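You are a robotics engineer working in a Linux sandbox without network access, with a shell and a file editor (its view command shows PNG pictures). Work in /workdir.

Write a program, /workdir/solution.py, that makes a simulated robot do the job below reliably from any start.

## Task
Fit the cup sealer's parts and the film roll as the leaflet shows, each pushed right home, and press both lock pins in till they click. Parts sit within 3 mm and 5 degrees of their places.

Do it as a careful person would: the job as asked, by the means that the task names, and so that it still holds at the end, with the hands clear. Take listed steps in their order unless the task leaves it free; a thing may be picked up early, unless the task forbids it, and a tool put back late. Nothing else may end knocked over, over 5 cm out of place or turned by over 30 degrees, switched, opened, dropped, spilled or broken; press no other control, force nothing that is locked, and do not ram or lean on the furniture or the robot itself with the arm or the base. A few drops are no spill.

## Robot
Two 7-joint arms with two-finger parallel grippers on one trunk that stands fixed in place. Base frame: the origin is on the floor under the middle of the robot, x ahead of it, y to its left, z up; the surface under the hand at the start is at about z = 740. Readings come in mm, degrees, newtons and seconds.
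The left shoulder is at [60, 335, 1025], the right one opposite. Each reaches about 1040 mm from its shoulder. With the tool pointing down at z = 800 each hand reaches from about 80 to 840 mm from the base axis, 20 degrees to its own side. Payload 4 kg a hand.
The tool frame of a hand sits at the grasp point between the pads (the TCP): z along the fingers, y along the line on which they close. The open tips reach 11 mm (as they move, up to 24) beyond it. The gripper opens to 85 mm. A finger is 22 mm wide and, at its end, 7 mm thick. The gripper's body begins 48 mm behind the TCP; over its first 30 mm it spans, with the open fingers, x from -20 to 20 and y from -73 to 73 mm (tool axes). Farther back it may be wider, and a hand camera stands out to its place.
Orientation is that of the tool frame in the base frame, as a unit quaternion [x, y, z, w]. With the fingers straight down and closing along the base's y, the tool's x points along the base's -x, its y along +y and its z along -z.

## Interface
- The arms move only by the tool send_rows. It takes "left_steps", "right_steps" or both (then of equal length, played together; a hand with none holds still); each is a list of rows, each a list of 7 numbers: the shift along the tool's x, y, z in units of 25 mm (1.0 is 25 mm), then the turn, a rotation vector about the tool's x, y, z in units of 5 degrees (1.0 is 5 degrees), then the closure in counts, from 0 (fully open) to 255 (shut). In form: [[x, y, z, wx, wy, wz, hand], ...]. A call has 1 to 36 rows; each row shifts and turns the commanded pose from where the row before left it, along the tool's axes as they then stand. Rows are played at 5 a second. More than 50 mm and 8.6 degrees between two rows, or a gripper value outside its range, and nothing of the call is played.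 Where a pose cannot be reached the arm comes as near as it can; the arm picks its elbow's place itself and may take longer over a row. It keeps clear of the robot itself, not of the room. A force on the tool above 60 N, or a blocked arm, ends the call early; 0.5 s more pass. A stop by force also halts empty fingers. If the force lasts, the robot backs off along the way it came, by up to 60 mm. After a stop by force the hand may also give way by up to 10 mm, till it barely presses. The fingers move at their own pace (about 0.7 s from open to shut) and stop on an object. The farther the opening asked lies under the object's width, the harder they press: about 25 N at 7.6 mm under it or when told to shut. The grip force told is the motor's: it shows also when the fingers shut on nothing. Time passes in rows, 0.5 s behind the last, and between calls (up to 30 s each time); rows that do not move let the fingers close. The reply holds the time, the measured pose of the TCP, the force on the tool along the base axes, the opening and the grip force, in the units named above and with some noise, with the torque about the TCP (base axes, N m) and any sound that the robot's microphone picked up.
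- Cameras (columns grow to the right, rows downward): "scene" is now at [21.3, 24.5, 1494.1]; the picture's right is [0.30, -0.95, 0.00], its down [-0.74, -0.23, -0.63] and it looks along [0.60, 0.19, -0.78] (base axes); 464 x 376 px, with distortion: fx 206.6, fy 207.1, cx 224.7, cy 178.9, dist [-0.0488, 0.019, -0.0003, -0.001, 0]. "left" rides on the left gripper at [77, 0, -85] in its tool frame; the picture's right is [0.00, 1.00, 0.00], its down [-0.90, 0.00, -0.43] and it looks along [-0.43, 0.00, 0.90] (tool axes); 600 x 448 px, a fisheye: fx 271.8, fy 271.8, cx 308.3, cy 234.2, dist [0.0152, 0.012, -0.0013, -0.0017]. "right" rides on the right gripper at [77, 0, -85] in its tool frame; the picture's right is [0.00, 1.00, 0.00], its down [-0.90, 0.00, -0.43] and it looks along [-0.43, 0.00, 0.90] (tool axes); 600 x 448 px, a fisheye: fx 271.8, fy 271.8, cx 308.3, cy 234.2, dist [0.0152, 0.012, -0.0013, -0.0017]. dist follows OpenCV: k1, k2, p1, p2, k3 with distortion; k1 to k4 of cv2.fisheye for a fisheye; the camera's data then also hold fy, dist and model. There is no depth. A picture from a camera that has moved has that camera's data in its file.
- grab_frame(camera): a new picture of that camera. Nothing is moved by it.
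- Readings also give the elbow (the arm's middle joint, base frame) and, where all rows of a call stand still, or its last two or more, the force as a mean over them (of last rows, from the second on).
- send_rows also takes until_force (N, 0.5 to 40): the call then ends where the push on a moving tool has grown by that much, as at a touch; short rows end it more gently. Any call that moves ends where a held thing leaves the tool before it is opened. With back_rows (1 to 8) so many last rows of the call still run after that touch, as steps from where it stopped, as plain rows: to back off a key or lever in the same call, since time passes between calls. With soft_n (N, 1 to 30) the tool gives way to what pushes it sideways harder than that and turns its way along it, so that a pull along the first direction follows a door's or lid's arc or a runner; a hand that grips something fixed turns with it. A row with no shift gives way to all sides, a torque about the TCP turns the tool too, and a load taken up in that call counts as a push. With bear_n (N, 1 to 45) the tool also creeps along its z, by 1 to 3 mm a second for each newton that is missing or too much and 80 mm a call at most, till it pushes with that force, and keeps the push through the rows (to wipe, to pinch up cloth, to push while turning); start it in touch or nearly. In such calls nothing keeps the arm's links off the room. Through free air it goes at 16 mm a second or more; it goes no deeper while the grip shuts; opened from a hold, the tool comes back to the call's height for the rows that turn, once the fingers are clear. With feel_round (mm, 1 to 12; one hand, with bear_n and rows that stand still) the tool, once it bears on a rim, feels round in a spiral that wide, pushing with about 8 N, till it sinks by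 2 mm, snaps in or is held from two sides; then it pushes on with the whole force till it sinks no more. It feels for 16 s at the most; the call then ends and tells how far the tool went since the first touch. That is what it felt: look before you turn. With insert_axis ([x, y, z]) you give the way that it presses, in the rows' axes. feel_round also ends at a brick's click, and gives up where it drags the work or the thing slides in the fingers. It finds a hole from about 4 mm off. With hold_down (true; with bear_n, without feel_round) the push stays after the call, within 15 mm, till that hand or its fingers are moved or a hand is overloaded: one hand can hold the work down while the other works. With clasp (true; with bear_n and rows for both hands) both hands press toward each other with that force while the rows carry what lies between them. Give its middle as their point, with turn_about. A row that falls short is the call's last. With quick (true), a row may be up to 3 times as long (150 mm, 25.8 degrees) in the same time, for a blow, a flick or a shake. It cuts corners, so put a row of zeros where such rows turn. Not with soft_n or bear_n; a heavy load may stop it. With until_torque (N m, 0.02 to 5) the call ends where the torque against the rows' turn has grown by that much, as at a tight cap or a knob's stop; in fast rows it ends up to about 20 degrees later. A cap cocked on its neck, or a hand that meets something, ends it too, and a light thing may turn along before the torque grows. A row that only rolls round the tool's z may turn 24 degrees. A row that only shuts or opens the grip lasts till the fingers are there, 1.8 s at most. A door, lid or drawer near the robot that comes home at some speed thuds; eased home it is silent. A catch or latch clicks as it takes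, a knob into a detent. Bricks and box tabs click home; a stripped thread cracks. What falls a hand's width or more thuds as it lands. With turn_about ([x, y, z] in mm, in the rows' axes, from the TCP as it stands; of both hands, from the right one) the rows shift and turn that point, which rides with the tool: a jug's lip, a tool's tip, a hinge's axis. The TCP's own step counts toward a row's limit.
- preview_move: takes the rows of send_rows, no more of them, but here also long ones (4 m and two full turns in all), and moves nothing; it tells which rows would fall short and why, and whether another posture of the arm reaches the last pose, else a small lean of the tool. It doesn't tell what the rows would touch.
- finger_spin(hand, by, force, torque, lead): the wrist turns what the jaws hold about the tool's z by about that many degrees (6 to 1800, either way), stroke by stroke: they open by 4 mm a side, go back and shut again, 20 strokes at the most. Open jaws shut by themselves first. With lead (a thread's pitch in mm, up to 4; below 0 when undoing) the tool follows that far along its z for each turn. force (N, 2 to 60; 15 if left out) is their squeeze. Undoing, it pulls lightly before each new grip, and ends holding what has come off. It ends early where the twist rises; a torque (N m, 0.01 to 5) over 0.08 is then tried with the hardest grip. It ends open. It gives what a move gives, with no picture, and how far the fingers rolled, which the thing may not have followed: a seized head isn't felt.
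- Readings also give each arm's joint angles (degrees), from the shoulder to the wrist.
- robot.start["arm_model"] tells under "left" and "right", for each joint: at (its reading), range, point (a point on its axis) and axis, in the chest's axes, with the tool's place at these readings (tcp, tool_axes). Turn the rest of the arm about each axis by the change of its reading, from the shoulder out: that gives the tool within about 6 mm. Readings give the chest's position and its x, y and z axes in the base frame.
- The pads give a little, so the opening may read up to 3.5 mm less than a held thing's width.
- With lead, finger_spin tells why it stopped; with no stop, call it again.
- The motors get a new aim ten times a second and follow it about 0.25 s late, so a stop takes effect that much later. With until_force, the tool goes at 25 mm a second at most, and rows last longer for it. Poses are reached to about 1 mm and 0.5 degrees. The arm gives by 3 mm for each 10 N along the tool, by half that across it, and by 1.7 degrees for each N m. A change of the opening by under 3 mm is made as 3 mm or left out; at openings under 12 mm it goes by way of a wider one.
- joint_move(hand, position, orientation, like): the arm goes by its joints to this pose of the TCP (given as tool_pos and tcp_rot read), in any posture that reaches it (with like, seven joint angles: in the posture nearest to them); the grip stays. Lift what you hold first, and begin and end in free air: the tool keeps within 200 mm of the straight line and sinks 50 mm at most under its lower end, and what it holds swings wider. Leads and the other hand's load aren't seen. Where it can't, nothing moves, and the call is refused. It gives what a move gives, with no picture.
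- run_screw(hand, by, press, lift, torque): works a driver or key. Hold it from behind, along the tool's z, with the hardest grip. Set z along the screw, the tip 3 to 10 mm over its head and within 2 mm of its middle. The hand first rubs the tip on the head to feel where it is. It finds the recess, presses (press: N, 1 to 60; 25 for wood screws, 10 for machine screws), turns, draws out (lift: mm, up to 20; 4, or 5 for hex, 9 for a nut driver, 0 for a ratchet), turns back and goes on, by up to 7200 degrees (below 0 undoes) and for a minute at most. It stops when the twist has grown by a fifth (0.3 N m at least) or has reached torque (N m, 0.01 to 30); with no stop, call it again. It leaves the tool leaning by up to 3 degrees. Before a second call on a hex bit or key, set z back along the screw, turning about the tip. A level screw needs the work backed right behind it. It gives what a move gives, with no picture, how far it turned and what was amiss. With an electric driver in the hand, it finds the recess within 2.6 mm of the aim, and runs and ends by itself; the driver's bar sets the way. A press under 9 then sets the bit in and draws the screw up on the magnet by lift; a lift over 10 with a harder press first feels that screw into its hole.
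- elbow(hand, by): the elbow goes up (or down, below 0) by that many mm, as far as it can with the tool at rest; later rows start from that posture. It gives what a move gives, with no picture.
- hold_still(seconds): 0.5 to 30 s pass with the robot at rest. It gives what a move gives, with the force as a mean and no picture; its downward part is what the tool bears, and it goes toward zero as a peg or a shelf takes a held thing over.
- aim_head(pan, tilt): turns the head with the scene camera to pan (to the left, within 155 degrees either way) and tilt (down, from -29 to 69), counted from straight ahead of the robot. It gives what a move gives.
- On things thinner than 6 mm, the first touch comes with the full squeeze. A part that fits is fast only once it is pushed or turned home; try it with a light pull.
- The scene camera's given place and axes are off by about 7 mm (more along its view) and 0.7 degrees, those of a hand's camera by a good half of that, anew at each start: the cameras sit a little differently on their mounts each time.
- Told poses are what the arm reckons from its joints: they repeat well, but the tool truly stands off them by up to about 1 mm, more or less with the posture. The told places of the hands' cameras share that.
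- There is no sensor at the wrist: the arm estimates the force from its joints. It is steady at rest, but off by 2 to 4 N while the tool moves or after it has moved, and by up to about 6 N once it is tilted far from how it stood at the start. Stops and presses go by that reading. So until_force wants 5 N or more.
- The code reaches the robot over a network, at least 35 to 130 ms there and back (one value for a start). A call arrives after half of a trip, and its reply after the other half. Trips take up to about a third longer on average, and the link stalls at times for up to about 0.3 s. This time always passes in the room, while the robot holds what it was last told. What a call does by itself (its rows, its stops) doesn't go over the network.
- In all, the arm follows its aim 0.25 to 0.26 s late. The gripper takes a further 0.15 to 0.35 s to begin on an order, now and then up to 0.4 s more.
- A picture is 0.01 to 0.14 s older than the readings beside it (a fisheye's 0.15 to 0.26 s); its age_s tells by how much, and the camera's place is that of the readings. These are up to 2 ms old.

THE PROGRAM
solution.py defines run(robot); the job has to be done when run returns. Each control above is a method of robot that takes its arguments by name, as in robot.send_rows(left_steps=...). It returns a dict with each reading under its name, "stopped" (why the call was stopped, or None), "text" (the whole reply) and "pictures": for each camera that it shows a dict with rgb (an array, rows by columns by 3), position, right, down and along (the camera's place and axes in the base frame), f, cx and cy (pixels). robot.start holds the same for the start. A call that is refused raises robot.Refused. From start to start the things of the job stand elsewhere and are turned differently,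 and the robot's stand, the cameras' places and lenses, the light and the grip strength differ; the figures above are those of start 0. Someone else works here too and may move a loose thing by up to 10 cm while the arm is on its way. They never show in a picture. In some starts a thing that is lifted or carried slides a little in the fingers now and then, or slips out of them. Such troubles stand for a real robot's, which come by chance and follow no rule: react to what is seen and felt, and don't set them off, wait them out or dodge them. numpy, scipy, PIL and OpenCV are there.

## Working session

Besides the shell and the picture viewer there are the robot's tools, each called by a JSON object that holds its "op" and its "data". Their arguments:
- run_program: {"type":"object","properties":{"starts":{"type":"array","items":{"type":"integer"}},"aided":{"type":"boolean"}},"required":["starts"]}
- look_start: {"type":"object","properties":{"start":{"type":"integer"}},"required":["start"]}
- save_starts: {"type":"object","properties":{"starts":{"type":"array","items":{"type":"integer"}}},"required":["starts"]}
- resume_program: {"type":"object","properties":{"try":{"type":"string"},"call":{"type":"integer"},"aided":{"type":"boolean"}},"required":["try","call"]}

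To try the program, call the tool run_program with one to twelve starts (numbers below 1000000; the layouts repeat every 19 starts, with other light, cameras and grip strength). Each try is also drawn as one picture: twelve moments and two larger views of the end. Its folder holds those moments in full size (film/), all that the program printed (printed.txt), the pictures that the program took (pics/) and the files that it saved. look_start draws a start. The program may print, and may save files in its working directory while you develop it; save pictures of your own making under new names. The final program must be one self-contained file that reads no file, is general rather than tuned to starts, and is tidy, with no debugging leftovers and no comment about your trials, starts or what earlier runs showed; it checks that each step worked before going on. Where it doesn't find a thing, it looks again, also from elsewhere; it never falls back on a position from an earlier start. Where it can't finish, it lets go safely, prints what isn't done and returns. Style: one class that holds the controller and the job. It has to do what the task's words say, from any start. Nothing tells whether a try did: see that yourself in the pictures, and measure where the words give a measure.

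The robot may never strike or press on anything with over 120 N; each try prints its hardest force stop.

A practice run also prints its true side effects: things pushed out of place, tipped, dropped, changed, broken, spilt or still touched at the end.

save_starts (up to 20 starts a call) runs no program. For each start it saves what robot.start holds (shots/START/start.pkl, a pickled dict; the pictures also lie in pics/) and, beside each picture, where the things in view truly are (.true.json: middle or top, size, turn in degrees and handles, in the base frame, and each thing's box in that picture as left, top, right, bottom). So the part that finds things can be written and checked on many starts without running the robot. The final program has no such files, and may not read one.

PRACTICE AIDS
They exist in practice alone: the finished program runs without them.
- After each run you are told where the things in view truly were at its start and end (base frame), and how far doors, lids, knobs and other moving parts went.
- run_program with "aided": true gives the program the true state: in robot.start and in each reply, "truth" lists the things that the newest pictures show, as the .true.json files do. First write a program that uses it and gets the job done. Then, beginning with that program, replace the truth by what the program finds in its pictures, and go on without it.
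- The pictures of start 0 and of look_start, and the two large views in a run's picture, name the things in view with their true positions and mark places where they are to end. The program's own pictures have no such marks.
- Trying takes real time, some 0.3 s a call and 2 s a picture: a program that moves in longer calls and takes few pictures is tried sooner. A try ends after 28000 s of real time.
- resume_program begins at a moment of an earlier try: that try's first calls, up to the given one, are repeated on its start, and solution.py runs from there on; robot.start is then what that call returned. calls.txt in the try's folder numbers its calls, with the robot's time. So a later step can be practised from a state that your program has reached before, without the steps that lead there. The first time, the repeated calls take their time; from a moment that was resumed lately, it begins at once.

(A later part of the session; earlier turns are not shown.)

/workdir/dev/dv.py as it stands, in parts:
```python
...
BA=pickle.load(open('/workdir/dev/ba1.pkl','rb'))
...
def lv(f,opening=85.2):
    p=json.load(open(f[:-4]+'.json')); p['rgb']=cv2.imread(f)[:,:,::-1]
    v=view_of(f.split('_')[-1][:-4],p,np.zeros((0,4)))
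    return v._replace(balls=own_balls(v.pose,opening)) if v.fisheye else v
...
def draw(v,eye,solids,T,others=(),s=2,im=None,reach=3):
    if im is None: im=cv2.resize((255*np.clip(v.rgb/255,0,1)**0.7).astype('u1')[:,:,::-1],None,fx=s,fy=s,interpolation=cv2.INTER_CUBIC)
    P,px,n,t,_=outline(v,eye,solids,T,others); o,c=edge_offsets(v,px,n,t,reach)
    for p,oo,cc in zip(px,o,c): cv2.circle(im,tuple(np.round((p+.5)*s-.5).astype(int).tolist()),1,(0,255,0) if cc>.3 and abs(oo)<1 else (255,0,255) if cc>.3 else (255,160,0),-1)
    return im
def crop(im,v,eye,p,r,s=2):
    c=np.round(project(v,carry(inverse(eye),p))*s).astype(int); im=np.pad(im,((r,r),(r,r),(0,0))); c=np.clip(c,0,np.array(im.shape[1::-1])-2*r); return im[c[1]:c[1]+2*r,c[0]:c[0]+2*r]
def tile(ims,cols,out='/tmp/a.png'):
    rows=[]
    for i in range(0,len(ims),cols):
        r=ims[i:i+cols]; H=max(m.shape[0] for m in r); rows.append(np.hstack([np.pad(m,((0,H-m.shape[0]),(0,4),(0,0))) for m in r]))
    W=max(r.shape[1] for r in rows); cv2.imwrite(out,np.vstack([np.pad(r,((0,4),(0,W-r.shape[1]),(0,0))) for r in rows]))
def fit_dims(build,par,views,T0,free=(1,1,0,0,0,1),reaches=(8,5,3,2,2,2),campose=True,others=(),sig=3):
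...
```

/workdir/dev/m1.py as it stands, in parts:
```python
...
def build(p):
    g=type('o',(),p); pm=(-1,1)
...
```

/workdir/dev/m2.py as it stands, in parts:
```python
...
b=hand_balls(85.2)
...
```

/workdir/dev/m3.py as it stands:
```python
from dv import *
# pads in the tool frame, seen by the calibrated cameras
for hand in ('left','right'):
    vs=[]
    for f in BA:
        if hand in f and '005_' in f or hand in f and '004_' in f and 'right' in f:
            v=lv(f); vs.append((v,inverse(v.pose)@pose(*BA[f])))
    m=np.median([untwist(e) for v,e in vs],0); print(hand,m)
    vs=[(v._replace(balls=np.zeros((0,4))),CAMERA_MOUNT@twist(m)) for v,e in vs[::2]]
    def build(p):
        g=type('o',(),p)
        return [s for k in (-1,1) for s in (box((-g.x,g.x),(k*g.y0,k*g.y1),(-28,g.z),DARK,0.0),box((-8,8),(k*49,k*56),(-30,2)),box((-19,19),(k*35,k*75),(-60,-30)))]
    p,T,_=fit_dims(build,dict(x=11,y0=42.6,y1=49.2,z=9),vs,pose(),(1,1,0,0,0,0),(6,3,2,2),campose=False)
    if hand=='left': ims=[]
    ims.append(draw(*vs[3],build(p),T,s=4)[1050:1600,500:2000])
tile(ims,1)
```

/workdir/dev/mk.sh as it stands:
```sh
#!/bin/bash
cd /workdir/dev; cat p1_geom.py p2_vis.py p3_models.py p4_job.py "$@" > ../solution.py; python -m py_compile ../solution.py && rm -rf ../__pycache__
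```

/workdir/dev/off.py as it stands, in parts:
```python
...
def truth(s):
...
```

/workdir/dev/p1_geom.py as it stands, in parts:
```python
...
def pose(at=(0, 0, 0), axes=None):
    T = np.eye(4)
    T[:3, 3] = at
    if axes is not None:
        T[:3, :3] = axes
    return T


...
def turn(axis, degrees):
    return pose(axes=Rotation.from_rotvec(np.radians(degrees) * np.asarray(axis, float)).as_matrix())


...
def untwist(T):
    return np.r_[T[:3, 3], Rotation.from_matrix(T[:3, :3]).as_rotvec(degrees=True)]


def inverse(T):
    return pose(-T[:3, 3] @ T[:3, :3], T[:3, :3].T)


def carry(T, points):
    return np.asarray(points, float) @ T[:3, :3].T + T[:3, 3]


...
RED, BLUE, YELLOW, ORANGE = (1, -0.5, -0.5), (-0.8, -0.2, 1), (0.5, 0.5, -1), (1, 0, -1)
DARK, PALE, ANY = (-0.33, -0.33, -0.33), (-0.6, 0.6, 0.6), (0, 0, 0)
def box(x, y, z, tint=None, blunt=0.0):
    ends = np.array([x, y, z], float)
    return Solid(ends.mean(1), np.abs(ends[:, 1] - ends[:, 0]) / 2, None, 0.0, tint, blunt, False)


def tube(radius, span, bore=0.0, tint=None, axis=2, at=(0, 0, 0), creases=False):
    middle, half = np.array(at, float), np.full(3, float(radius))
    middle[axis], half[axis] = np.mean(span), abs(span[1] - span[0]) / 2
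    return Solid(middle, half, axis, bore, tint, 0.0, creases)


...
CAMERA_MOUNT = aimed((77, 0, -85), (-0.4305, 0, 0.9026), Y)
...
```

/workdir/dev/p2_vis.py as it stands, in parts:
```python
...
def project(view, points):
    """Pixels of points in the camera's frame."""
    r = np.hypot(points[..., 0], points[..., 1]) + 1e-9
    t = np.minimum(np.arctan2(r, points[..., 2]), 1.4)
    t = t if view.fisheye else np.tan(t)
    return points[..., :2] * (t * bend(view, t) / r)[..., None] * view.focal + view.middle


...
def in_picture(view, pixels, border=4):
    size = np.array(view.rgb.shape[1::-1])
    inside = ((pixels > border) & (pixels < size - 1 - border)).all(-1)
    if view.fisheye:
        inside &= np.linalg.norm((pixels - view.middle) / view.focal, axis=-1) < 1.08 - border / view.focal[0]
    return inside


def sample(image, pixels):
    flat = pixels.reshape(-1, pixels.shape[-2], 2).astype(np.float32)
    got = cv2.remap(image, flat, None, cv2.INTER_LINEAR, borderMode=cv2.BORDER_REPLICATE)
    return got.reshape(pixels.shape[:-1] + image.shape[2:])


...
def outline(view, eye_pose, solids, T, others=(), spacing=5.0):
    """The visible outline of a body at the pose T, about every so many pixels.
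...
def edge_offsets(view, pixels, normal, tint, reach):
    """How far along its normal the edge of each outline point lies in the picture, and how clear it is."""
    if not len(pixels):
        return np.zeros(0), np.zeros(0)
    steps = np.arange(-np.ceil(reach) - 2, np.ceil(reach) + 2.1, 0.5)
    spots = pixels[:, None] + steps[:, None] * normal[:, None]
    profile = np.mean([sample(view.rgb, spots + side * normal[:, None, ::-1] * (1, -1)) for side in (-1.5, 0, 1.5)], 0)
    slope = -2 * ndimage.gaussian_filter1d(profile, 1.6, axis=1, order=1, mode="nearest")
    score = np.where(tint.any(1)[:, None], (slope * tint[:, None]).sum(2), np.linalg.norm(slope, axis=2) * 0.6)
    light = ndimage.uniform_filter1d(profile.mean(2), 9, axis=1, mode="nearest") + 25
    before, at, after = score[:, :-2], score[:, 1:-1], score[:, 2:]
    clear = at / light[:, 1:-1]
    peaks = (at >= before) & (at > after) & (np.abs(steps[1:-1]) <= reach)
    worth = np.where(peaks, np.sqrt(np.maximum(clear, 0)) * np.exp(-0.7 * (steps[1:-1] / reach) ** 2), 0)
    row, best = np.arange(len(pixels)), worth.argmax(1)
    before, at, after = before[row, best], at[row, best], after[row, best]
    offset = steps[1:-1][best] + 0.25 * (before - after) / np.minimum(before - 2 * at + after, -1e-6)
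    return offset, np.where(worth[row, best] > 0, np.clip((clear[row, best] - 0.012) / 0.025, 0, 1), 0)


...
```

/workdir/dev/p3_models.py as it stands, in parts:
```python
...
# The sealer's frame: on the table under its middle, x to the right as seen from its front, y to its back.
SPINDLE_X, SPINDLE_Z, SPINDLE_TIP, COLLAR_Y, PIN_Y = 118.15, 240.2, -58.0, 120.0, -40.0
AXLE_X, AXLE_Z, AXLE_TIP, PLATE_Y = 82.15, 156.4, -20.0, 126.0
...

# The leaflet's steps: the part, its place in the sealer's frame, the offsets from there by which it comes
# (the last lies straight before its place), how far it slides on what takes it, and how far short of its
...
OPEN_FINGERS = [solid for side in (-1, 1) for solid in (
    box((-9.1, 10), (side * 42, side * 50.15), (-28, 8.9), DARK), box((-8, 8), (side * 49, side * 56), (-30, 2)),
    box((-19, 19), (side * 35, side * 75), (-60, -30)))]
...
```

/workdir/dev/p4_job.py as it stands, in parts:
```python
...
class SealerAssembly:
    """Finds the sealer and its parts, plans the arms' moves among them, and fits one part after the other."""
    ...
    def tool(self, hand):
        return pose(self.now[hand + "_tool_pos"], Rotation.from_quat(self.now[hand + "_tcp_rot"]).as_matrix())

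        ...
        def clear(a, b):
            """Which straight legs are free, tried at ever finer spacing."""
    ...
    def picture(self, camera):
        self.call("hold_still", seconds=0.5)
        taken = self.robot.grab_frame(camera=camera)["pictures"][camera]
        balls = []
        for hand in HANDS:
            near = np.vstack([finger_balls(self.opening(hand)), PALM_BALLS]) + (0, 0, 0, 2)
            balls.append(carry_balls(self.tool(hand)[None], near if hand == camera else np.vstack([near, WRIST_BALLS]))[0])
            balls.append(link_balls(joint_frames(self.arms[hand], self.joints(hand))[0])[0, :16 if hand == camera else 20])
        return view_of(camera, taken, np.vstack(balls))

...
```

View /tmp/a.png

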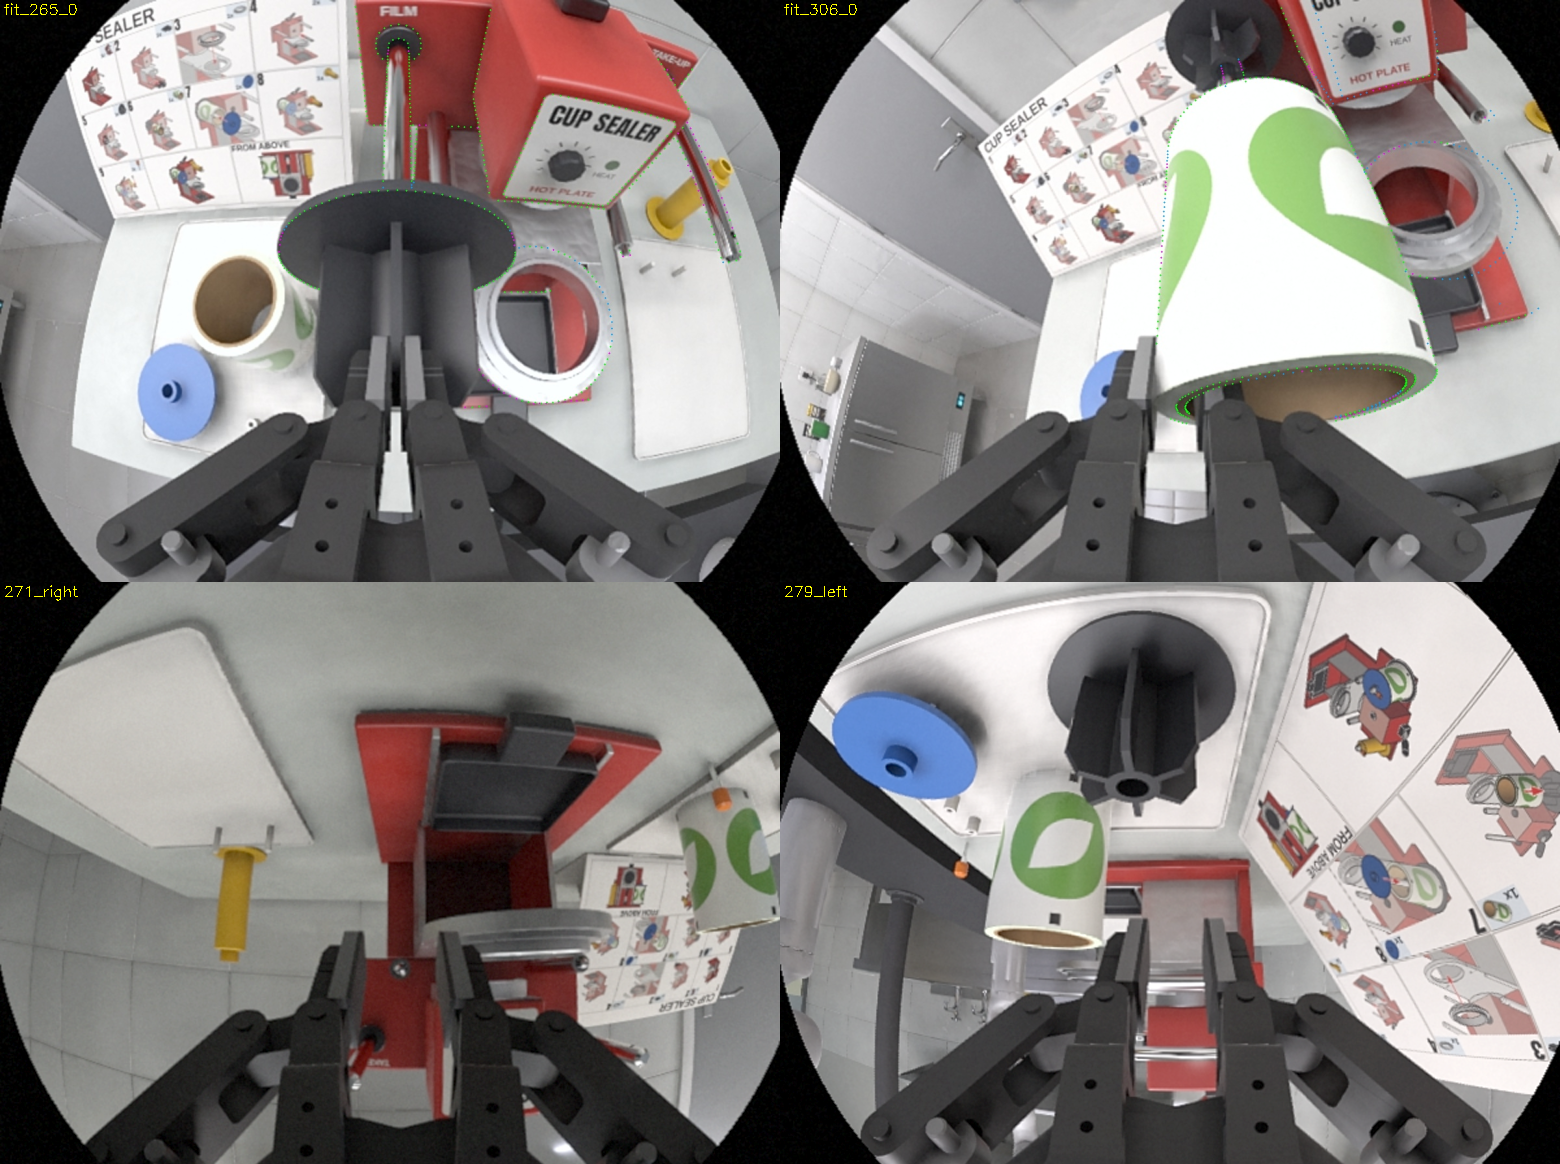

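```bash
cd /workdir/dev; cat m1.py; cat > m4.py <<'E'
from dv import *
exec(open('p3_models.py').read())
S=pickle.load(open('S1.pkl','rb'))
vs=[(lv(f),pose(*BA[f])) for f in BA if '004_' in f or '005_' in f]
def low(v,e):
    p=carry(inverse(S)@e,(0,0,0)); px=project(v,carry(inverse(e)@S,(-100,-130,15))); return in_picture(v,px,40) and np.linalg.norm(p-(-100,-130,15))<330
c=[(v,e) for v,e in vs if low(v,e)]
print(len(c),[carry(inverse(S)@e,(0,0,0)).round() for v,e in c])
c=sorted(c,key=lambda a:carry(inverse(S)@a[1],(0,0,0))[2])[:4]
sol=[box((-110,110),(-140,140),(0,16),RED)]+[box((k*57.3,k*61.9),(-132,-2),(16,25),PALE) for k in (-1,1)]
tile([crop(draw(v,e,sol,S,s=4),v,e,carry(S,(-75,-125,15)),380,4) for v,e in c],2)
E
python m4.py
```

```text
from dv import *
par=dict(bz0=0,bx=110,by=140,bz=19,px=150,py=126,pz0=142,pz1=280,cx=100,cy=126,hx=52,hy0=5.5,hy1=124,hz0=188,hz1=298,lx=43,lz0=196,lz1=290,ly=5.3,
 ry=-72,ro=66,ri=49.5,rz0=126,rz1=138,sx=118,sz=240,sr=8,st=-55,cr=18,cy0=120.5,ax=82,az=155,ar=4,at=-16,rx0=58,rx1=62,rz=25,ry0=-132,sy0=-14,sy1=-9,wx=64,wy=-2)
def build(p):
    g=type('o',(),p); pm=(-1,1)
    return [box((-g.bx,g.bx),(-g.by,g.by),(g.bz0,g.bz),RED,2),box((-g.px,g.px),(g.py,g.by),(g.pz0,g.pz1),RED,2),box((-g.cx,g.cx),(g.cy,g.by),(g.bz,g.pz0),RED,2),
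    box((-g.hx,g.hx),(g.hy0,g.hy1),(g.hz0,g.hz1),RED,3),box((-g.lx,g.lx),(g.hy0-.3,g.hy0-.1),(g.lz0,g.lz1),PALE),
    tube(g.ro,(g.rz0,g.rz1),g.ri,PALE,at=(0,g.ry,0)),box((-g.ro,g.ro),(-25,128),(g.rz0,g.rz1)),box((-g.wx,g.wx),(g.wy,128),(12,126)),
    tube(46,(174,188),at=(0,64,0)),tube(13,(-6,8),axis=1,at=(-10,0,240)),box((-12,12),(70,110),(300,314)),box((-40,40),(120,128),(200,280)),box((-58,58),(g.sy0,g.sy1),(g.bz,g.rz),PALE,1)]+\
    [s for k in pm for s in (tube(g.sr,(g.st,g.cy0),0,ANY,1,(k*g.sx,0,g.sz)),tube(g.cr,(g.cy0,128),0,(-1,.5,.2),1,(k*g.sx,0,g.sz)),tube(g.ar,(g.at,128),0,ANY,1,(k*g.ax,0,g.az)),
      box((k*g.rx0,k*g.rx1),(g.ry0,-2),(g.bz,g.rz),PALE,1),box((k*50,k*65),(-58,-25),(g.rz0,g.rz1)))]
views=[bv(5,n) for n in (8,13,18,23,27,31,34,39,45,52,86,91,95,100,103,107,110,119,123)]+[bv(3,n) for n in (48,52,55,59,65,69)]+[bv(4,n) for n in (44,47,95,98)]
if __name__=='__main__':
    p,T,views=fit_dims(build,par,views,pose((477,-2,740))@turn(Z,-94),(1,1,0,0,0,1),(5,3,2,2,2))
    pickle.dump(T,open('S1.pkl','wb'))
    tile([crop(draw(*views[k],build(p),T,s=3.5),*views[k],carry(T,q),300,3.5) for k,q in ((7,(0,-90,90)),(21,(0,-60,90)),(3,(-90,-50,20)))],3)
2 [array([-257.,  -47.,  258.]), array([   1., -121.,  326.])]
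```

View /tmp/a.png

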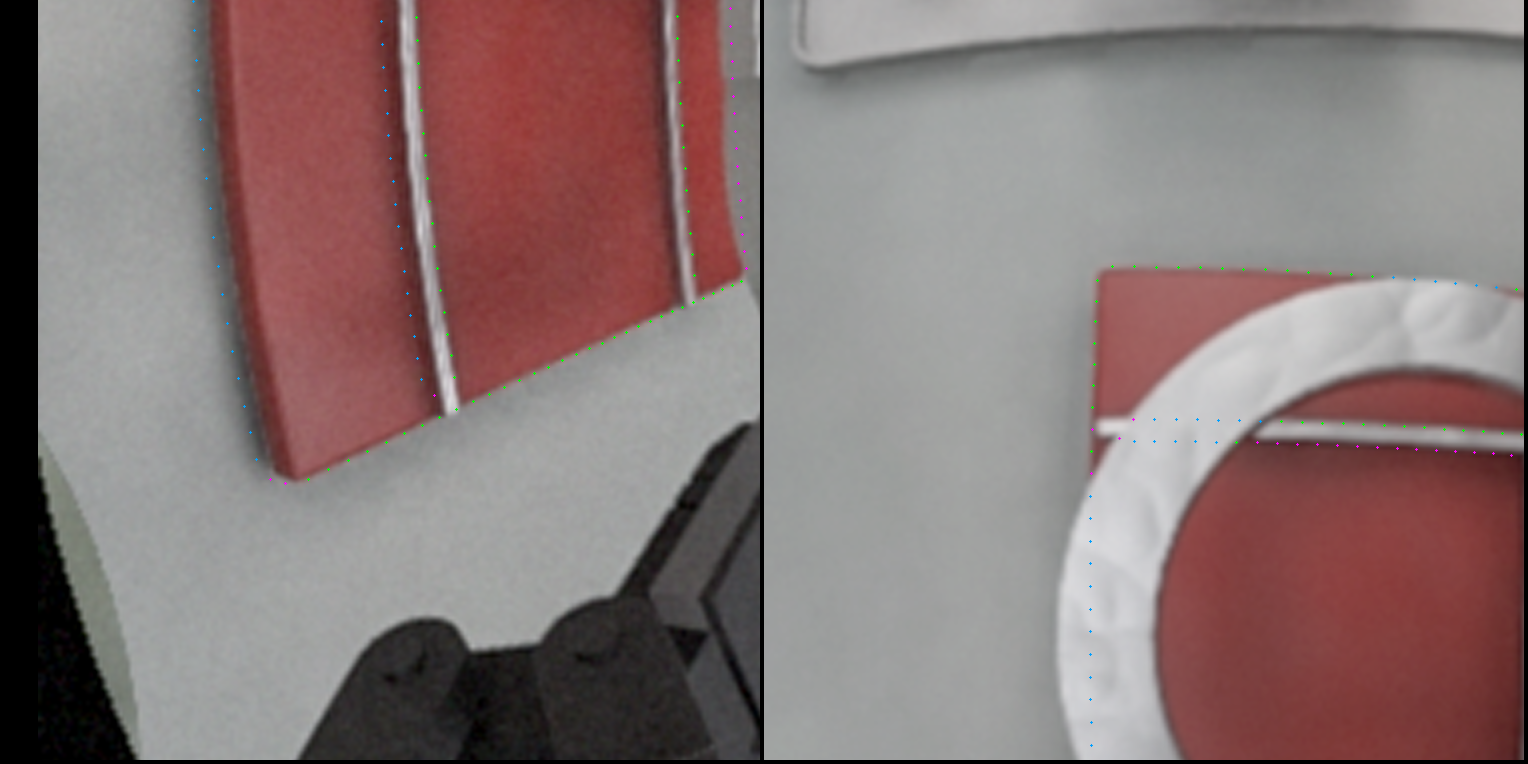

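```bash
cd /workdir/dev; cat m2.py | head -30; cat > m5.py <<'E'
from m1 import *
import dv
par.update(bz0=4,bz=16,rz=24,rx0=57.5,rx1=61.5,hz0=187,hz1=300,rz0=128)
def build2(p):
    g=type('o',(),p); b=build(p)
    for i,s in enumerate(b):
        if s.tint==PALE and s.blunt==1: b[i]=s._replace(middle=np.r_[s.middle[:2],g.rz-.5],half=np.r_[s.half[:2],.5],blunt=0.0)
    return b
for gam in (1,1.6,2.2):
    vs=[(v._replace(rgb=(255*(np.clip(v.rgb,0,None)/255)**gam).astype('f4')),e) for v,e in views]
    print('gamma',gam); fit_dims(build2,par,vs,pickle.load(open('S1.pkl','rb')),(1,1,0,0,0,1),(3,2,2,2))
E
python m5.py | sed 's/([0-9.]*)//g'
```

```text
from dv import *
import m1
S=pickle.load(open('S1.pkl','rb')); SE=(m1.build(m1.par),S)
allv=[(lv(f),pose(*BA[f])) for f in BA if '004_' not in f or 'right' in f or int(f.split('/')[-1][:3])<21]
def near(p,d,lo=0): return [(v,e) for v,e in allv if lo<np.linalg.norm(e[:3,3]-p)<d and angle(p-e[:3,3],e[:3,2])<55]
def o(p): return type('o',(),p)
out=[]
def go(name,build,par,p,yaw=0,d=330,free=(1,1,0,0,0,0),r=130):
    p=np.array(p,float); vs=near(p+Z*20,d); print(name,len(vs))
    q,T,vs=fit_dims(lambda q:build(o(q)),par,vs,pose(p)@turn(Z,yaw),free,(5,3,2,2,2),campose=False,others=[SE],sig=2)
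    vs=sorted(vs,key=lambda a:np.linalg.norm(a[1][:3,3]-p)); 
    for v,e in vs[1:3]: out.append(crop(draw(v,e,build(o(q)),T,s=2),v,e,p+Z*25,r))
go('inner',lambda g:[tube(g.R,(0,g.t),0,DARK),tube(g.h,(5,g.H),g.b,ANY,creases=True),box((-37,37),(-2,2),(5,64))],dict(R=58,t=5,h=15,H=75,b=8.6),(485,384,746),-89)
go('outer',lambda g:[tube(g.R,(g.z0,g.z1),0,BLUE),tube(g.h,(31,g.H),g.b,BLUE,creases=True)],dict(R=58,z0=26,z1=31,h=16,H=43,b=8.6),(297,408,746))
go('roll',lambda g:[tube(g.R,(0,g.H),0,ANY),tube(g.c,(g.H-.1,g.H+.1),g.b,ANY,creases=True)],dict(R=48,H=130,c=41,b=38),(402,263,746))
go('spool',lambda g:[tube(g.R,(0,g.t),0,YELLOW),tube(g.r,(5,g.h),0,YELLOW),tube(g.n,(137,g.H),g.b,YELLOW,creases=True)],dict(R=40,t=5,r=22,h=137,n=13,H=153,b=8.6),(641,-315,740),d=380)
go('pin',lambda g:[tube(g.R,(g.z0,g.z1),0,ORANGE),tube(g.c,(g.h,30),0,ANY),tube(g.s,(0,19),0,ANY)],dict(R=8,z0=30,z1=45,c=4.2,h=19,s=2.5),(328,276,746),d=260)
go('pan',lambda g:[box((-g.w,g.w),(g.y0,74),(0,g.H),DARK,2),box((-g.hw,g.hw),(g.y1,-38),(g.z0,g.z1),DARK,1)],dict(w=56,y0=-38,H=18,hw=19,y1=-74,z0=4,z1=16),(348,-243,746),-90,free=(1,1,0,0,0,1))
go('ring',lambda g:[tube(g.R,(g.z0,g.z1),47,ANY,creases=True),tube(g.c,(g.z1,g.H),g.b,ANY,creases=True),tube(g.s,(0,g.z0),g.b,ANY)],dict(R=58,z0=8,z1=12,c=50,H=22,b=45,s=48.5),(344,-379,746))
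go('roller',lambda g:[tube(g.R,(0,g.H),g.b,ANY,creases=True)],dict(R=9,H=135,b=4.6),(516,-285,746))
ims=[]
b=hand_balls(85.2)
from rect import bc,rect
import re
Tl=[l for l in open('../runs/005_start1/printed.txt')]
tile(out,8)
gamma 1
bz0=5.55 bx=109.46 by=139.42 bz=15.85 px=149.44 py=126.39 pz0=141.88 pz1=280.26 cx=99.78 cy=126.66 hx=51.75 hy0=5.78 hy1=124.04 hz0=186.85 hz1=299.98 lx=43.82 lz0=194.44 lz1=291.43 ly=5.30 ry=-71.76 ro=65.91 ri=49.53 rz0=127.99 rz1=138.39 sx=118.16 sz=240.28 sr=7.86 st=-54.27 cr=17.60 cy0=120.33 ax=82.13 az=156.58 ar=3.87 at=-17.93 rx0=57.14 rx1=62.06 rz=24.10 ry0=-132.00 sy0=-14.28 sy1=-9.18 wx=64.00 wy=-2.00
pose [476.95  -1.57 740.    -0.    -0.   -93.94] med 0.25881211980493285
gamma 1.6
bz0=5.02 bx=109.72 by=139.50 bz=16.34 px=150.13 py=125.92 pz0=140.75 pz1=280.49 cx=100.72 cy=126.23 hx=51.72 hy0=5.74 hy1=124.45 hz0=186.19 hz1=300.31 lx=43.46 lz0=194.82 lz1=291.06 ly=5.30 ry=-71.60 ro=65.88 ri=49.79 rz0=128.17 rz1=138.34 sx=118.11 sz=240.31 sr=7.86 st=-54.15 cr=17.88 cy0=120.46 ax=81.98 az=156.50 ar=3.89 at=-16.75 rx0=57.40 rx1=61.77 rz=24.08 ry0=-132.00 sy0=-13.95 sy1=-9.43 wx=64.00 wy=-2.00
pose [476.85  -1.61 740.    -0.    -0.   -93.97] med 0.2421901393170478
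gamma 2.2
bz0=4.90 bx=110.20 by=140.10 bz=16.61 px=150.60 py=125.38 pz0=144.06 pz1=280.53 cx=101.18 cy=125.45 hx=51.67 hy0=5.61 hy1=124.28 hz0=185.60 hz1=300.61 lx=43.19 lz0=195.05 lz1=290.77 ly=5.30 ry=-71.76 ro=65.80 ri=49.96 rz0=128.21 rz1=138.30 sx=118.05 sz=240.31 sr=7.85 st=-54.34 cr=18.07 cy0=120.29 ax=81.92 az=156.39 ar=3.90 at=-16.67 rx0=57.60 rx1=61.54 rz=24.03 ry0=-132.00 sy0=-13.91 sy1=-9.82 wx=64.00 wy=-2.00
pose [477.02  -1.64 740.    -0.    -0.   -93.98] med 0.265707522840985
```

```bash
cd /workdir/dev; python - <<'E'
s=open('p2_vis.py').read()
s=s.replace("""    slope = -2 * ndimage""","""    profile = (profile / 255) ** 1.8  # lenses blur the light itself, so edges are placed in linear light
    slope = -2 * ndimage""")
s=s.replace('mode="nearest") + 25','mode="nearest") + 0.03').replace("(clear[row, best] - 0.012) / 0.025","(clear[row, best] - 0.022) / 0.045").replace("-1e-6)\n    return offset","-1e-9)\n    return offset")
open('p2_vis.py','w').write(s)
E
sed -i 's/^ims=\[\]$/raise SystemExit/' m2.py; python m2.py | sed 's/([0-9.]*)//g'; python m3.py;  sed -i 's/(1,1.6,2.2)/(1,)/' m5.py; python m5.py | sed 's/([0-9.]*)//g'
```

```text
inner 8
R=57.69 t=6.19 h=13.99 H=75.88 b=8.50
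pose [484.54 385.5  746.     0.     0.   -89.  ] med 0.21595771979072656
outer 7
R=58.08 z0=27.18 z1=32.47 h=12.93 H=44.32 b=8.53
pose [297.12 407.3  746.     0.     0.     0.  ] med 0.33694588474193465
roll 5
R=47.70 H=130.64 c=40.76 b=37.79
pose [402.32 264.26 746.     0.     0.     0.  ] med 0.34251220804691507
spool 8
R=39.98 t=4.72 r=22.12 h=137.49 n=13.03 H=153.30 b=8.57
pose [ 640.94 -315.21  740.      0.      0.      0.  ] med 0.26787471115692063
pin 1
R=8.00 z0=30.00 z1=45.00 c=4.20 h=19.00 s=2.08
pose [327.25 277.01 746.     0.     0.     0.  ] med 0.08147914629924378
pan 8
w=55.57 y0=-38.39 H=17.95 hw=19.36 y1=-74.19 z0=3.91 z1=16.96
pose [ 348.48 -241.76  746.      0.      0.    -89.88] med 0.29758082167669325
ring 5
R=58.14 z0=5.46 z1=14.01 c=50.06 H=22.10 b=44.98 s=48.50
pose [ 344.23 -379.2   746.      0.      0.      0.  ] med 0.32642243173037694
roller 11
R=8.89 H=135.51 b=5.84
pose [ 515.89 -284.93  746.      0.      0.      0.  ] med 0.33606597616959466
left [ 4.98  1.77  0.53 -0.21 -0.1   0.01]
x=9.66(0.26) y0=41.89(1.07) y1=50.07(1.28) z=8.99(2.41)
pose [0.46 0.03 0.   0.   0.   0.  ] med 0.11148489839054168
right [ 1.82 -0.49  7.08  0.09 -0.02 -0.38]
x=9.59(0.26) y0=41.85(1.12) y1=50.21(1.35) z=8.94(2.35)
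pose [0.49 0.4  0.   0.   0.   0.  ] med 0.0865225817444092
gamma 1
bz0=4.88 bx=109.93 by=139.86 bz=16.46 px=150.35 py=125.64 pz0=143.92 pz1=280.47 cx=100.89 cy=125.82 hx=51.68 hy0=5.59 hy1=124.30 hz0=185.89 hz1=300.46 lx=43.33 lz0=194.93 lz1=290.92 ly=5.30 ry=-71.77 ro=65.84 ri=49.88 rz0=128.18 rz1=138.31 sx=118.07 sz=240.31 sr=7.87 st=-54.33 cr=17.98 cy0=120.31 ax=81.93 az=156.45 ar=3.90 at=-16.70 rx0=57.52 rx1=61.63 rz=24.06 ry0=-132.00 sy0=-14.00 sy1=-9.72 wx=64.00 wy=-2.00
pose [477.03  -1.64 740.    -0.    -0.   -93.97] med 0.2485274076977144
```

```bash
cd /workdir/dev
python - <<'E'
s=open('p3_models.py').read()
a=s.index("SPINDLE_X, SPINDLE_Z"); b=s.index("# The leaflet's steps")
s=s[:a]+'''SPINDLE_X, SPINDLE_Z, SPINDLE_TIP, COLLAR_Y, PIN_Y = 118.0, 240.0, -58.0, 120.0, -40.0
AXLE_X, AXLE_Z, AXLE_TIP, PLATE_Y = 82.0, 156.0, -20.0, 126.0
HOLDER_Y, HOLDER_Z, BASE_Z, STOP_Y = -72.0, 138.0, 16.0, -14.0
SEALER = [
    box((-110, 110), (-140, 140), (4.7, BASE_Z), RED, 2), box((-110, 110), (-140, 140), (0, 4)),
    box((-150, 150), (PLATE_Y, 140), (141, 280), RED, 2), box((-100.5, 100.5), (PLATE_Y, 140), (BASE_Z, 141), RED, 2),
    box((-51.8, 51.8), (5.7, 124.5), (185.8, 300), RED, 3), box((-43.3, 43.3), (5.3, 5.5), (194.7, 290.7), PALE),
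    tube(65.9, (128, HOLDER_Z), 50, PALE, at=(0, HOLDER_Y, 0)), box((-66, 66), (-21, PLATE_Y), (128, HOLDER_Z)),
    box((-65, 65), (-2, PLATE_Y), (BASE_Z, 128)), tube(46, (174, 186), at=(0, 64, 0)),
    tube(13, (-8, 5), axis=1, at=(-10, 0, 240)), box((-14, 14), (65, 108), (300, 315)),
    box((-7, 7), (35, 75), (315, 355)), box((-13, 13), (-8, 48), (335, 398)),
    box((-57, 57), (STOP_Y, -10), (23, 24), PALE),
] + [solid for side in (-1, 1) for solid in (
    tube(7.9, (SPINDLE_TIP + 3, COLLAR_Y), 0, ANY, 1, (side * SPINDLE_X, 0, SPINDLE_Z)),
    tube(18, (COLLAR_Y, PLATE_Y), 0, (-1, 0.5, 0.2), 1, (side * SPINDLE_X, 0, SPINDLE_Z)),
    tube(3.9, (AXLE_TIP + 2.5, PLATE_Y), 0, ANY, 1, (side * AXLE_X, 0, AXLE_Z)),
    box((side * 57.5, side * 61.5), (-132, -2), (23, 24), PALE),
    box((side * 50, side * 66), (-58, -21), (128, HOLDER_Z)))]

# A part's frame: under its middle as it stands upright; the pan's handle is at -y, the inner disc has ribs along x.
PARTS = {
    "pan": [box((-55.8, 55.8), (-38, 74), (0, 18), DARK, 2), box((-19.7, 19.7), (-74, -38), (4, 17), DARK, 1)],
    "ring": [tube(48.5, (0, 10), 45), tube(58, (10, 14), 46, ANY, creases=True), tube(50, (14, 22), 45, ANY, creases=True)],
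    "roller": [tube(8.9, (0, 135), 5, ANY, creases=True)],
    "inner disc": [tube(57.8, (0, 5), 8.5, DARK), tube(14, (74.8, 75), 8.5, ANY, creases=True), tube(14, (5, 75), 8.5),
                   tube(36.5, (5, 63), 14), tube(29, (63, 74), 14)],
    "roll": [tube(47.8, (0, 130), 41, ANY), tube(40.8, (129.8, 130.1), 37.8, ANY, creases=True),
             tube(41, (0, 129.8), 37.8)],
    "outer disc": [tube(58, (26, 31), 8.5, BLUE), tube(13, (31, 43), 8.5, BLUE, creases=True), tube(36.5, (0, 26), 8.5)],
    "spool": [tube(40, (0, 4.8), 8.5, YELLOW), tube(22, (4.8, 137), 8.5, YELLOW),
              tube(13, (137, 153), 8.5, YELLOW, creases=True)],
    "pin": [tube(2.4, (0, 19), 0, ANY), tube(4.2, (19, 30), 0, ANY), tube(8, (30, 45), 0, ORANGE)],
}

'''+s[b:]
s=s.replace("box((-9.1, 10), (side * 42, side * 50.15), (-28, 8.9), DARK)","box((-9.15, 10.1), (side * 41.9, side * 50.15), (-28, 8.95), DARK)")
open('p3_models.py','w').write(s)
E
cat >> p2_vis.py <<'E'


# ---------------------------------------------------------------- searching the table

HUES = {RED: (0, 14), ORANGE: (22, 12), YELLOW: (48, 13), BLUE: (225, 25)}


def colour_mask(view, tint):
    """Where the picture shows a tint, or nearly."""
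    hue, saturation, value = cv2.split(cv2.cvtColor(cv2.GaussianBlur(view.rgb, (0, 0), 0.7), cv2.COLOR_RGB2HSV))
    if tint == DARK:
        mask = value < 0.55 * np.percentile(value, 85)
    else:
        mask = (np.abs((hue - HUES[tint][0] + 180) % 360 - 180) < HUES[tint][1]) & (saturation > 0.3) & (value > 25)
    return cv2.dilate(mask.astype(np.float32), np.ones((5, 5)))


def edge_field(view, tint, blur):
    """The ways out of a tint across the picture's edges, as pairs of numbers; for ANY with their angles doubled."""
    smooth = cv2.GaussianBlur(view.rgb, (0, 0), 0.8)
    down, right = np.gradient(smooth, axis=(0, 1))
    slope = (right + 1j * down) / (cv2.blur(smooth.mean(2), (7, 7)) + 25)[..., None]
    way = -slope @ np.array(tint) if any(tint) else (slope ** 2).mean(2)
    size = np.abs(way) if any(tint) else np.sqrt(np.abs(way))
    way = way / (np.abs(way) + 1e-12) * np.clip((size - 0.008) / 0.025, 0, 1)
    return cv2.GaussianBlur(np.dstack([way.real, way.imag]).astype(np.float32), (0, 0), blur)


def scan(views, eyes, solids, attitudes, places, step):
    """Tries a body in each attitude at the places (n, 3), a grid of that step; gives its likely poses, best first."""
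    tinted = [s for s in solids if s.tint in HUES or s.tint == DARK]
    masks = [colour_mask(view, tinted[0].tint) if tinted else None for view in views]
    into_eyes = [inverse(eye) for eye in eyes]
    fields = [{tint: edge_field(view, tint, max(0.5 * step * view.focal[0] / (eye[2, 3] - places[0, 2]), 0.8))
               for tint in {s.tint for s in solids if s.tint} | {ANY}} for view, eye in zip(views, eyes)]
    found = []
    for attitude in attitudes:
        spots = places
        if tinted:
            marks = carry(attitude, [s.middle + 0.7 * s.half * X * (s.bore > 0) for s in tinted if s.tint == tinted[0].tint])
            shown = sum(sample(mask, project(view, carry(into_eye, places[:, None] + marks))).mean(1) > 0.5
                        for view, into_eye, mask in zip(views, into_eyes, masks))
            spots = places[shown >= min(2, len(views))]
        cells, member = np.unique(np.round(spots[:, :2] / (25 * step)), axis=0, return_inverse=True)
        for near in (spots[member.ravel() == i] for i in range(len(cells))):
            middle, scores = near.mean(0), [np.zeros(len(near))]
            for view, eye, into_eye, field in zip(views, eyes, into_eyes, fields):
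                T = pose(middle) @ attitude
                points, _, normal, tints, _ = outline(view._replace(balls=view.balls[:0]), eye, solids, T, (), 3.0)
                if len(points) < 8:
                    continue
                few = np.linspace(0, len(points) - 1, min(len(points), 70)).astype(int)
                pixels = project(view, carry(into_eye, near[:, None] + carry(attitude, points[few])))
                score = np.zeros(len(near))
                for tint, image in field.items():
                    own = (tints[few] == tint).all(1)
                    way = (normal[few][own] @ (1, 1j)) ** (1 if any(tint) else 2)
                    if own.any():
                        score += (sample(image, pixels[:, own]) * np.column_stack([way.real, way.imag])).sum((1, 2))
                scores.append(score / len(few))
            total = np.sum(scores, 0) / max(len(scores) - 1, min(2, len(views)))
            found += [(total[i], pose(near[i]) @ attitude) for i in np.argsort(-total)[:2]]
    return [T for _, T in sorted(found, key=lambda entry: -entry[0])]


def grid(x, y, z, step):
    return np.array([(a, b, z) for a in np.arange(*x, step) for b in np.arange(*y, step)])
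E
cat > t_det.py <<'E'
from off import *
def views_of(s):
    st=pickle.load(open(f'/workdir/shots/{s}/start.pkl','rb')); j=SealerAssembly(SimpleNamespace(start=dict(st)))
    return j,[j.view_at(c,st['pictures'][c]) for c in ('left','right','scene')]
def yaw(T): return np.degrees(np.arctan2(T[1,0],T[0,0]))
if __name__=='__main__':
  for s in map(int,sys.argv[1:]):
    j,vs=views_of(s); S=[T for k,T in truth(s) if k=='sealer'][0]
    t=time.time(); f=scan(vs,[v.pose for v in vs],SEALER,[turn(Z,a) for a in range(0,360,10)],grid((300,850),(-350,350),740,12),12)
    print(s,[(np.r_[T[:2,3]-S[:2,3],(yaw(T)-yaw(S)+180)%360-180]).round().tolist() for T in f[:4]],f'{time.time()-t:.1f}s',[np.r_[untwist(inverse(CAMERA_MOUNT)@inverse(j.tool(v.camera))@v.pose)].round(2).tolist() for v in vs[:1]])
E
python - <<'E'
s=open('/workdir/dev/p4_job.py').read()
s=s.replace('''        taken = self.robot.grab_frame(camera=camera)["pictures"][camera]
''','''        return self.view_at(camera, self.robot.grab_frame(camera=camera)["pictures"][camera])

    def view_at(self, camera, taken):
''')
open('/workdir/dev/p4_job.py','w').write(s)
E
export OMP_NUM_THREADS=1 OPENBLAS_NUM_THREADS=1; (python t_det.py 0 1 2 3 4 5 6 7 8 > /tmp/o1.txt 2>&1 & python t_det.py 9 10 11 12 13 14 15 16 17 18 > /tmp/o2.txt 2>&1; wait); cat /tmp/o1.txt /tmp/o2.txt | cut -c1-220
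```

```text
0 [[5.0, -6.0, 4.0], [5.0, 6.0, 4.0], [5.0, -6.0, -6.0], [5.0, 6.0, -6.0]] 7.0s [[1.0, -0.37, -0.62, 0.01, 0.02, -0.02]]
1 [[3.0, 0.0, 4.0], [-9.0, 0.0, 4.0], [3.0, 0.0, -6.0], [-9.0, 0.0, -6.0]] 9.1s [[1.15, 0.18, -0.14, 0.04, 0.06, 0.02]]
2 [[-6.0, -7.0, -0.0], [6.0, -7.0, -0.0], [-6.0, -7.0, -180.0], [6.0, -7.0, -180.0]] 7.7s [[0.55, 1.26, 0.16, 0.01, -0.07, 0.04]]
3 [[7.0, 4.0, -1.0], [-5.0, 4.0, -1.0], [7.0, 4.0, 9.0], [7.0, -8.0, -11.0]] 9.2s [[-0.93, -0.41, -0.31, -0.0, 0.04, 0.08]]
4 [[4.0, 8.0, -0.0], [-8.0, 8.0, -0.0], [4.0, 8.0, -180.0], [-8.0, 8.0, -180.0]] 9.1s [[1.42, -0.05, -0.35, -0.01, -0.03, 0.03]]
5 [[2.0, 4.0, -2.0], [-10.0, 4.0, -2.0], [-10.0, 4.0, 178.0], [2.0, 4.0, 8.0]] 9.1s [[-1.1, -0.28, -0.58, 0.0, -0.01, -0.0]]
6 [[2.0, 10.0, 9.0], [14.0, 10.0, 9.0], [2.0, -2.0, 179.0], [2.0, 10.0, 179.0]] 8.0s [[0.85, 0.46, 0.44, -0.08, -0.1, 0.06]]
7 [[-1.0, -3.0, 3.0], [11.0, -3.0, 3.0], [-1.0, -3.0, -7.0], [-1.0, 9.0, -7.0]] 8.4s [[0.3, -1.04, -0.77, 0.08, -0.06, 0.03]]
8 [[6.0, 2.0, 1.0], [-6.0, 2.0, 1.0], [6.0, 2.0, -9.0], [6.0, -10.0, -9.0]] 8.4s [[1.33, 0.44, -0.07, 0.08, 0.01, 0.02]]
9 [[-7.0, 6.0, 0.0], [-7.0, -6.0, 0.0], [5.0, -6.0, 10.0], [5.0, -6.0, -10.0]] 10.4s [[-0.4, -0.37, -0.62, 0.06, 0.03, -0.04]]
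10 [[2.0, -4.0, 1.0], [14.0, -4.0, 1.0], [14.0, -4.0, 11.0], [2.0, 8.0, -9.0]] 9.5s [[1.45, 0.17, -0.36, -0.03, -0.06, 0.08]]
11 [[5.0, 5.0, -1.0], [5.0, -7.0, -1.0], [5.0, 5.0, 9.0], [5.0, 5.0, -11.0]] 8.5s [[-0.23, -1.35, -0.74, 0.0, -0.11, -0.07]]
12 [[0.0, 1.0, -0.0], [-12.0, 1.0, -0.0], [-24.0, 1.0, -0.0], [0.0, 1.0, 10.0]] 9.7s [[0.35, 1.53, 0.28, 0.01, -0.05, 0.09]]
13 [[3.0, 4.0, 3.0], [-9.0, 4.0, 3.0], [3.0, -8.0, -7.0], [-9.0, -8.0, -7.0]] 9.9s [[1.68, 0.45, -0.07, 0.03, -0.03, 0.03]]
14 [[-4.0, 7.0, -2.0], [-4.0, -5.0, -2.0], [-4.0, 7.0, 8.0], [-4.0, -5.0, 178.0]] 9.6s [[-0.2, -0.65, -1.04, 0.11, -0.03, -0.03]]
15 [[8.0, 3.0, -4.0], [-4.0, 3.0, -4.0], [8.0, 3.0, 6.0], [-4.0, 3.0, 6.0]] 8.5s [[1.15, 0.04, -0.31, 0.04, -0.07, 0.06]]
16 [[2.0, -3.0, 2.0], [-10.0, -3.0, 2.0], [2.0, 9.0, 12.0], [-10.0, -3.0, -8.0]] 8.3s [[-0.76, 0.54, 0.04, -0.01, 0.03, -0.05]]
17 [[-3.0, -2.0, 2.0], [-3.0, 10.0, 2.0], [-111.0, -14.0, -8.0], [-99.0, -14.0, -8.0]] 7.1s [[1.15, 0.76, -0.19, 0.08, -0.02, -0.02]]
18 [[1.0, -5.0, -1.0], [1.0, 7.0, -1.0], [1.0, 7.0, 9.0], [1.0, -5.0, 179.0]] 8.1s [[1.3, 0.57, -0.34, 0.06, -0.06, -0.01]]
```

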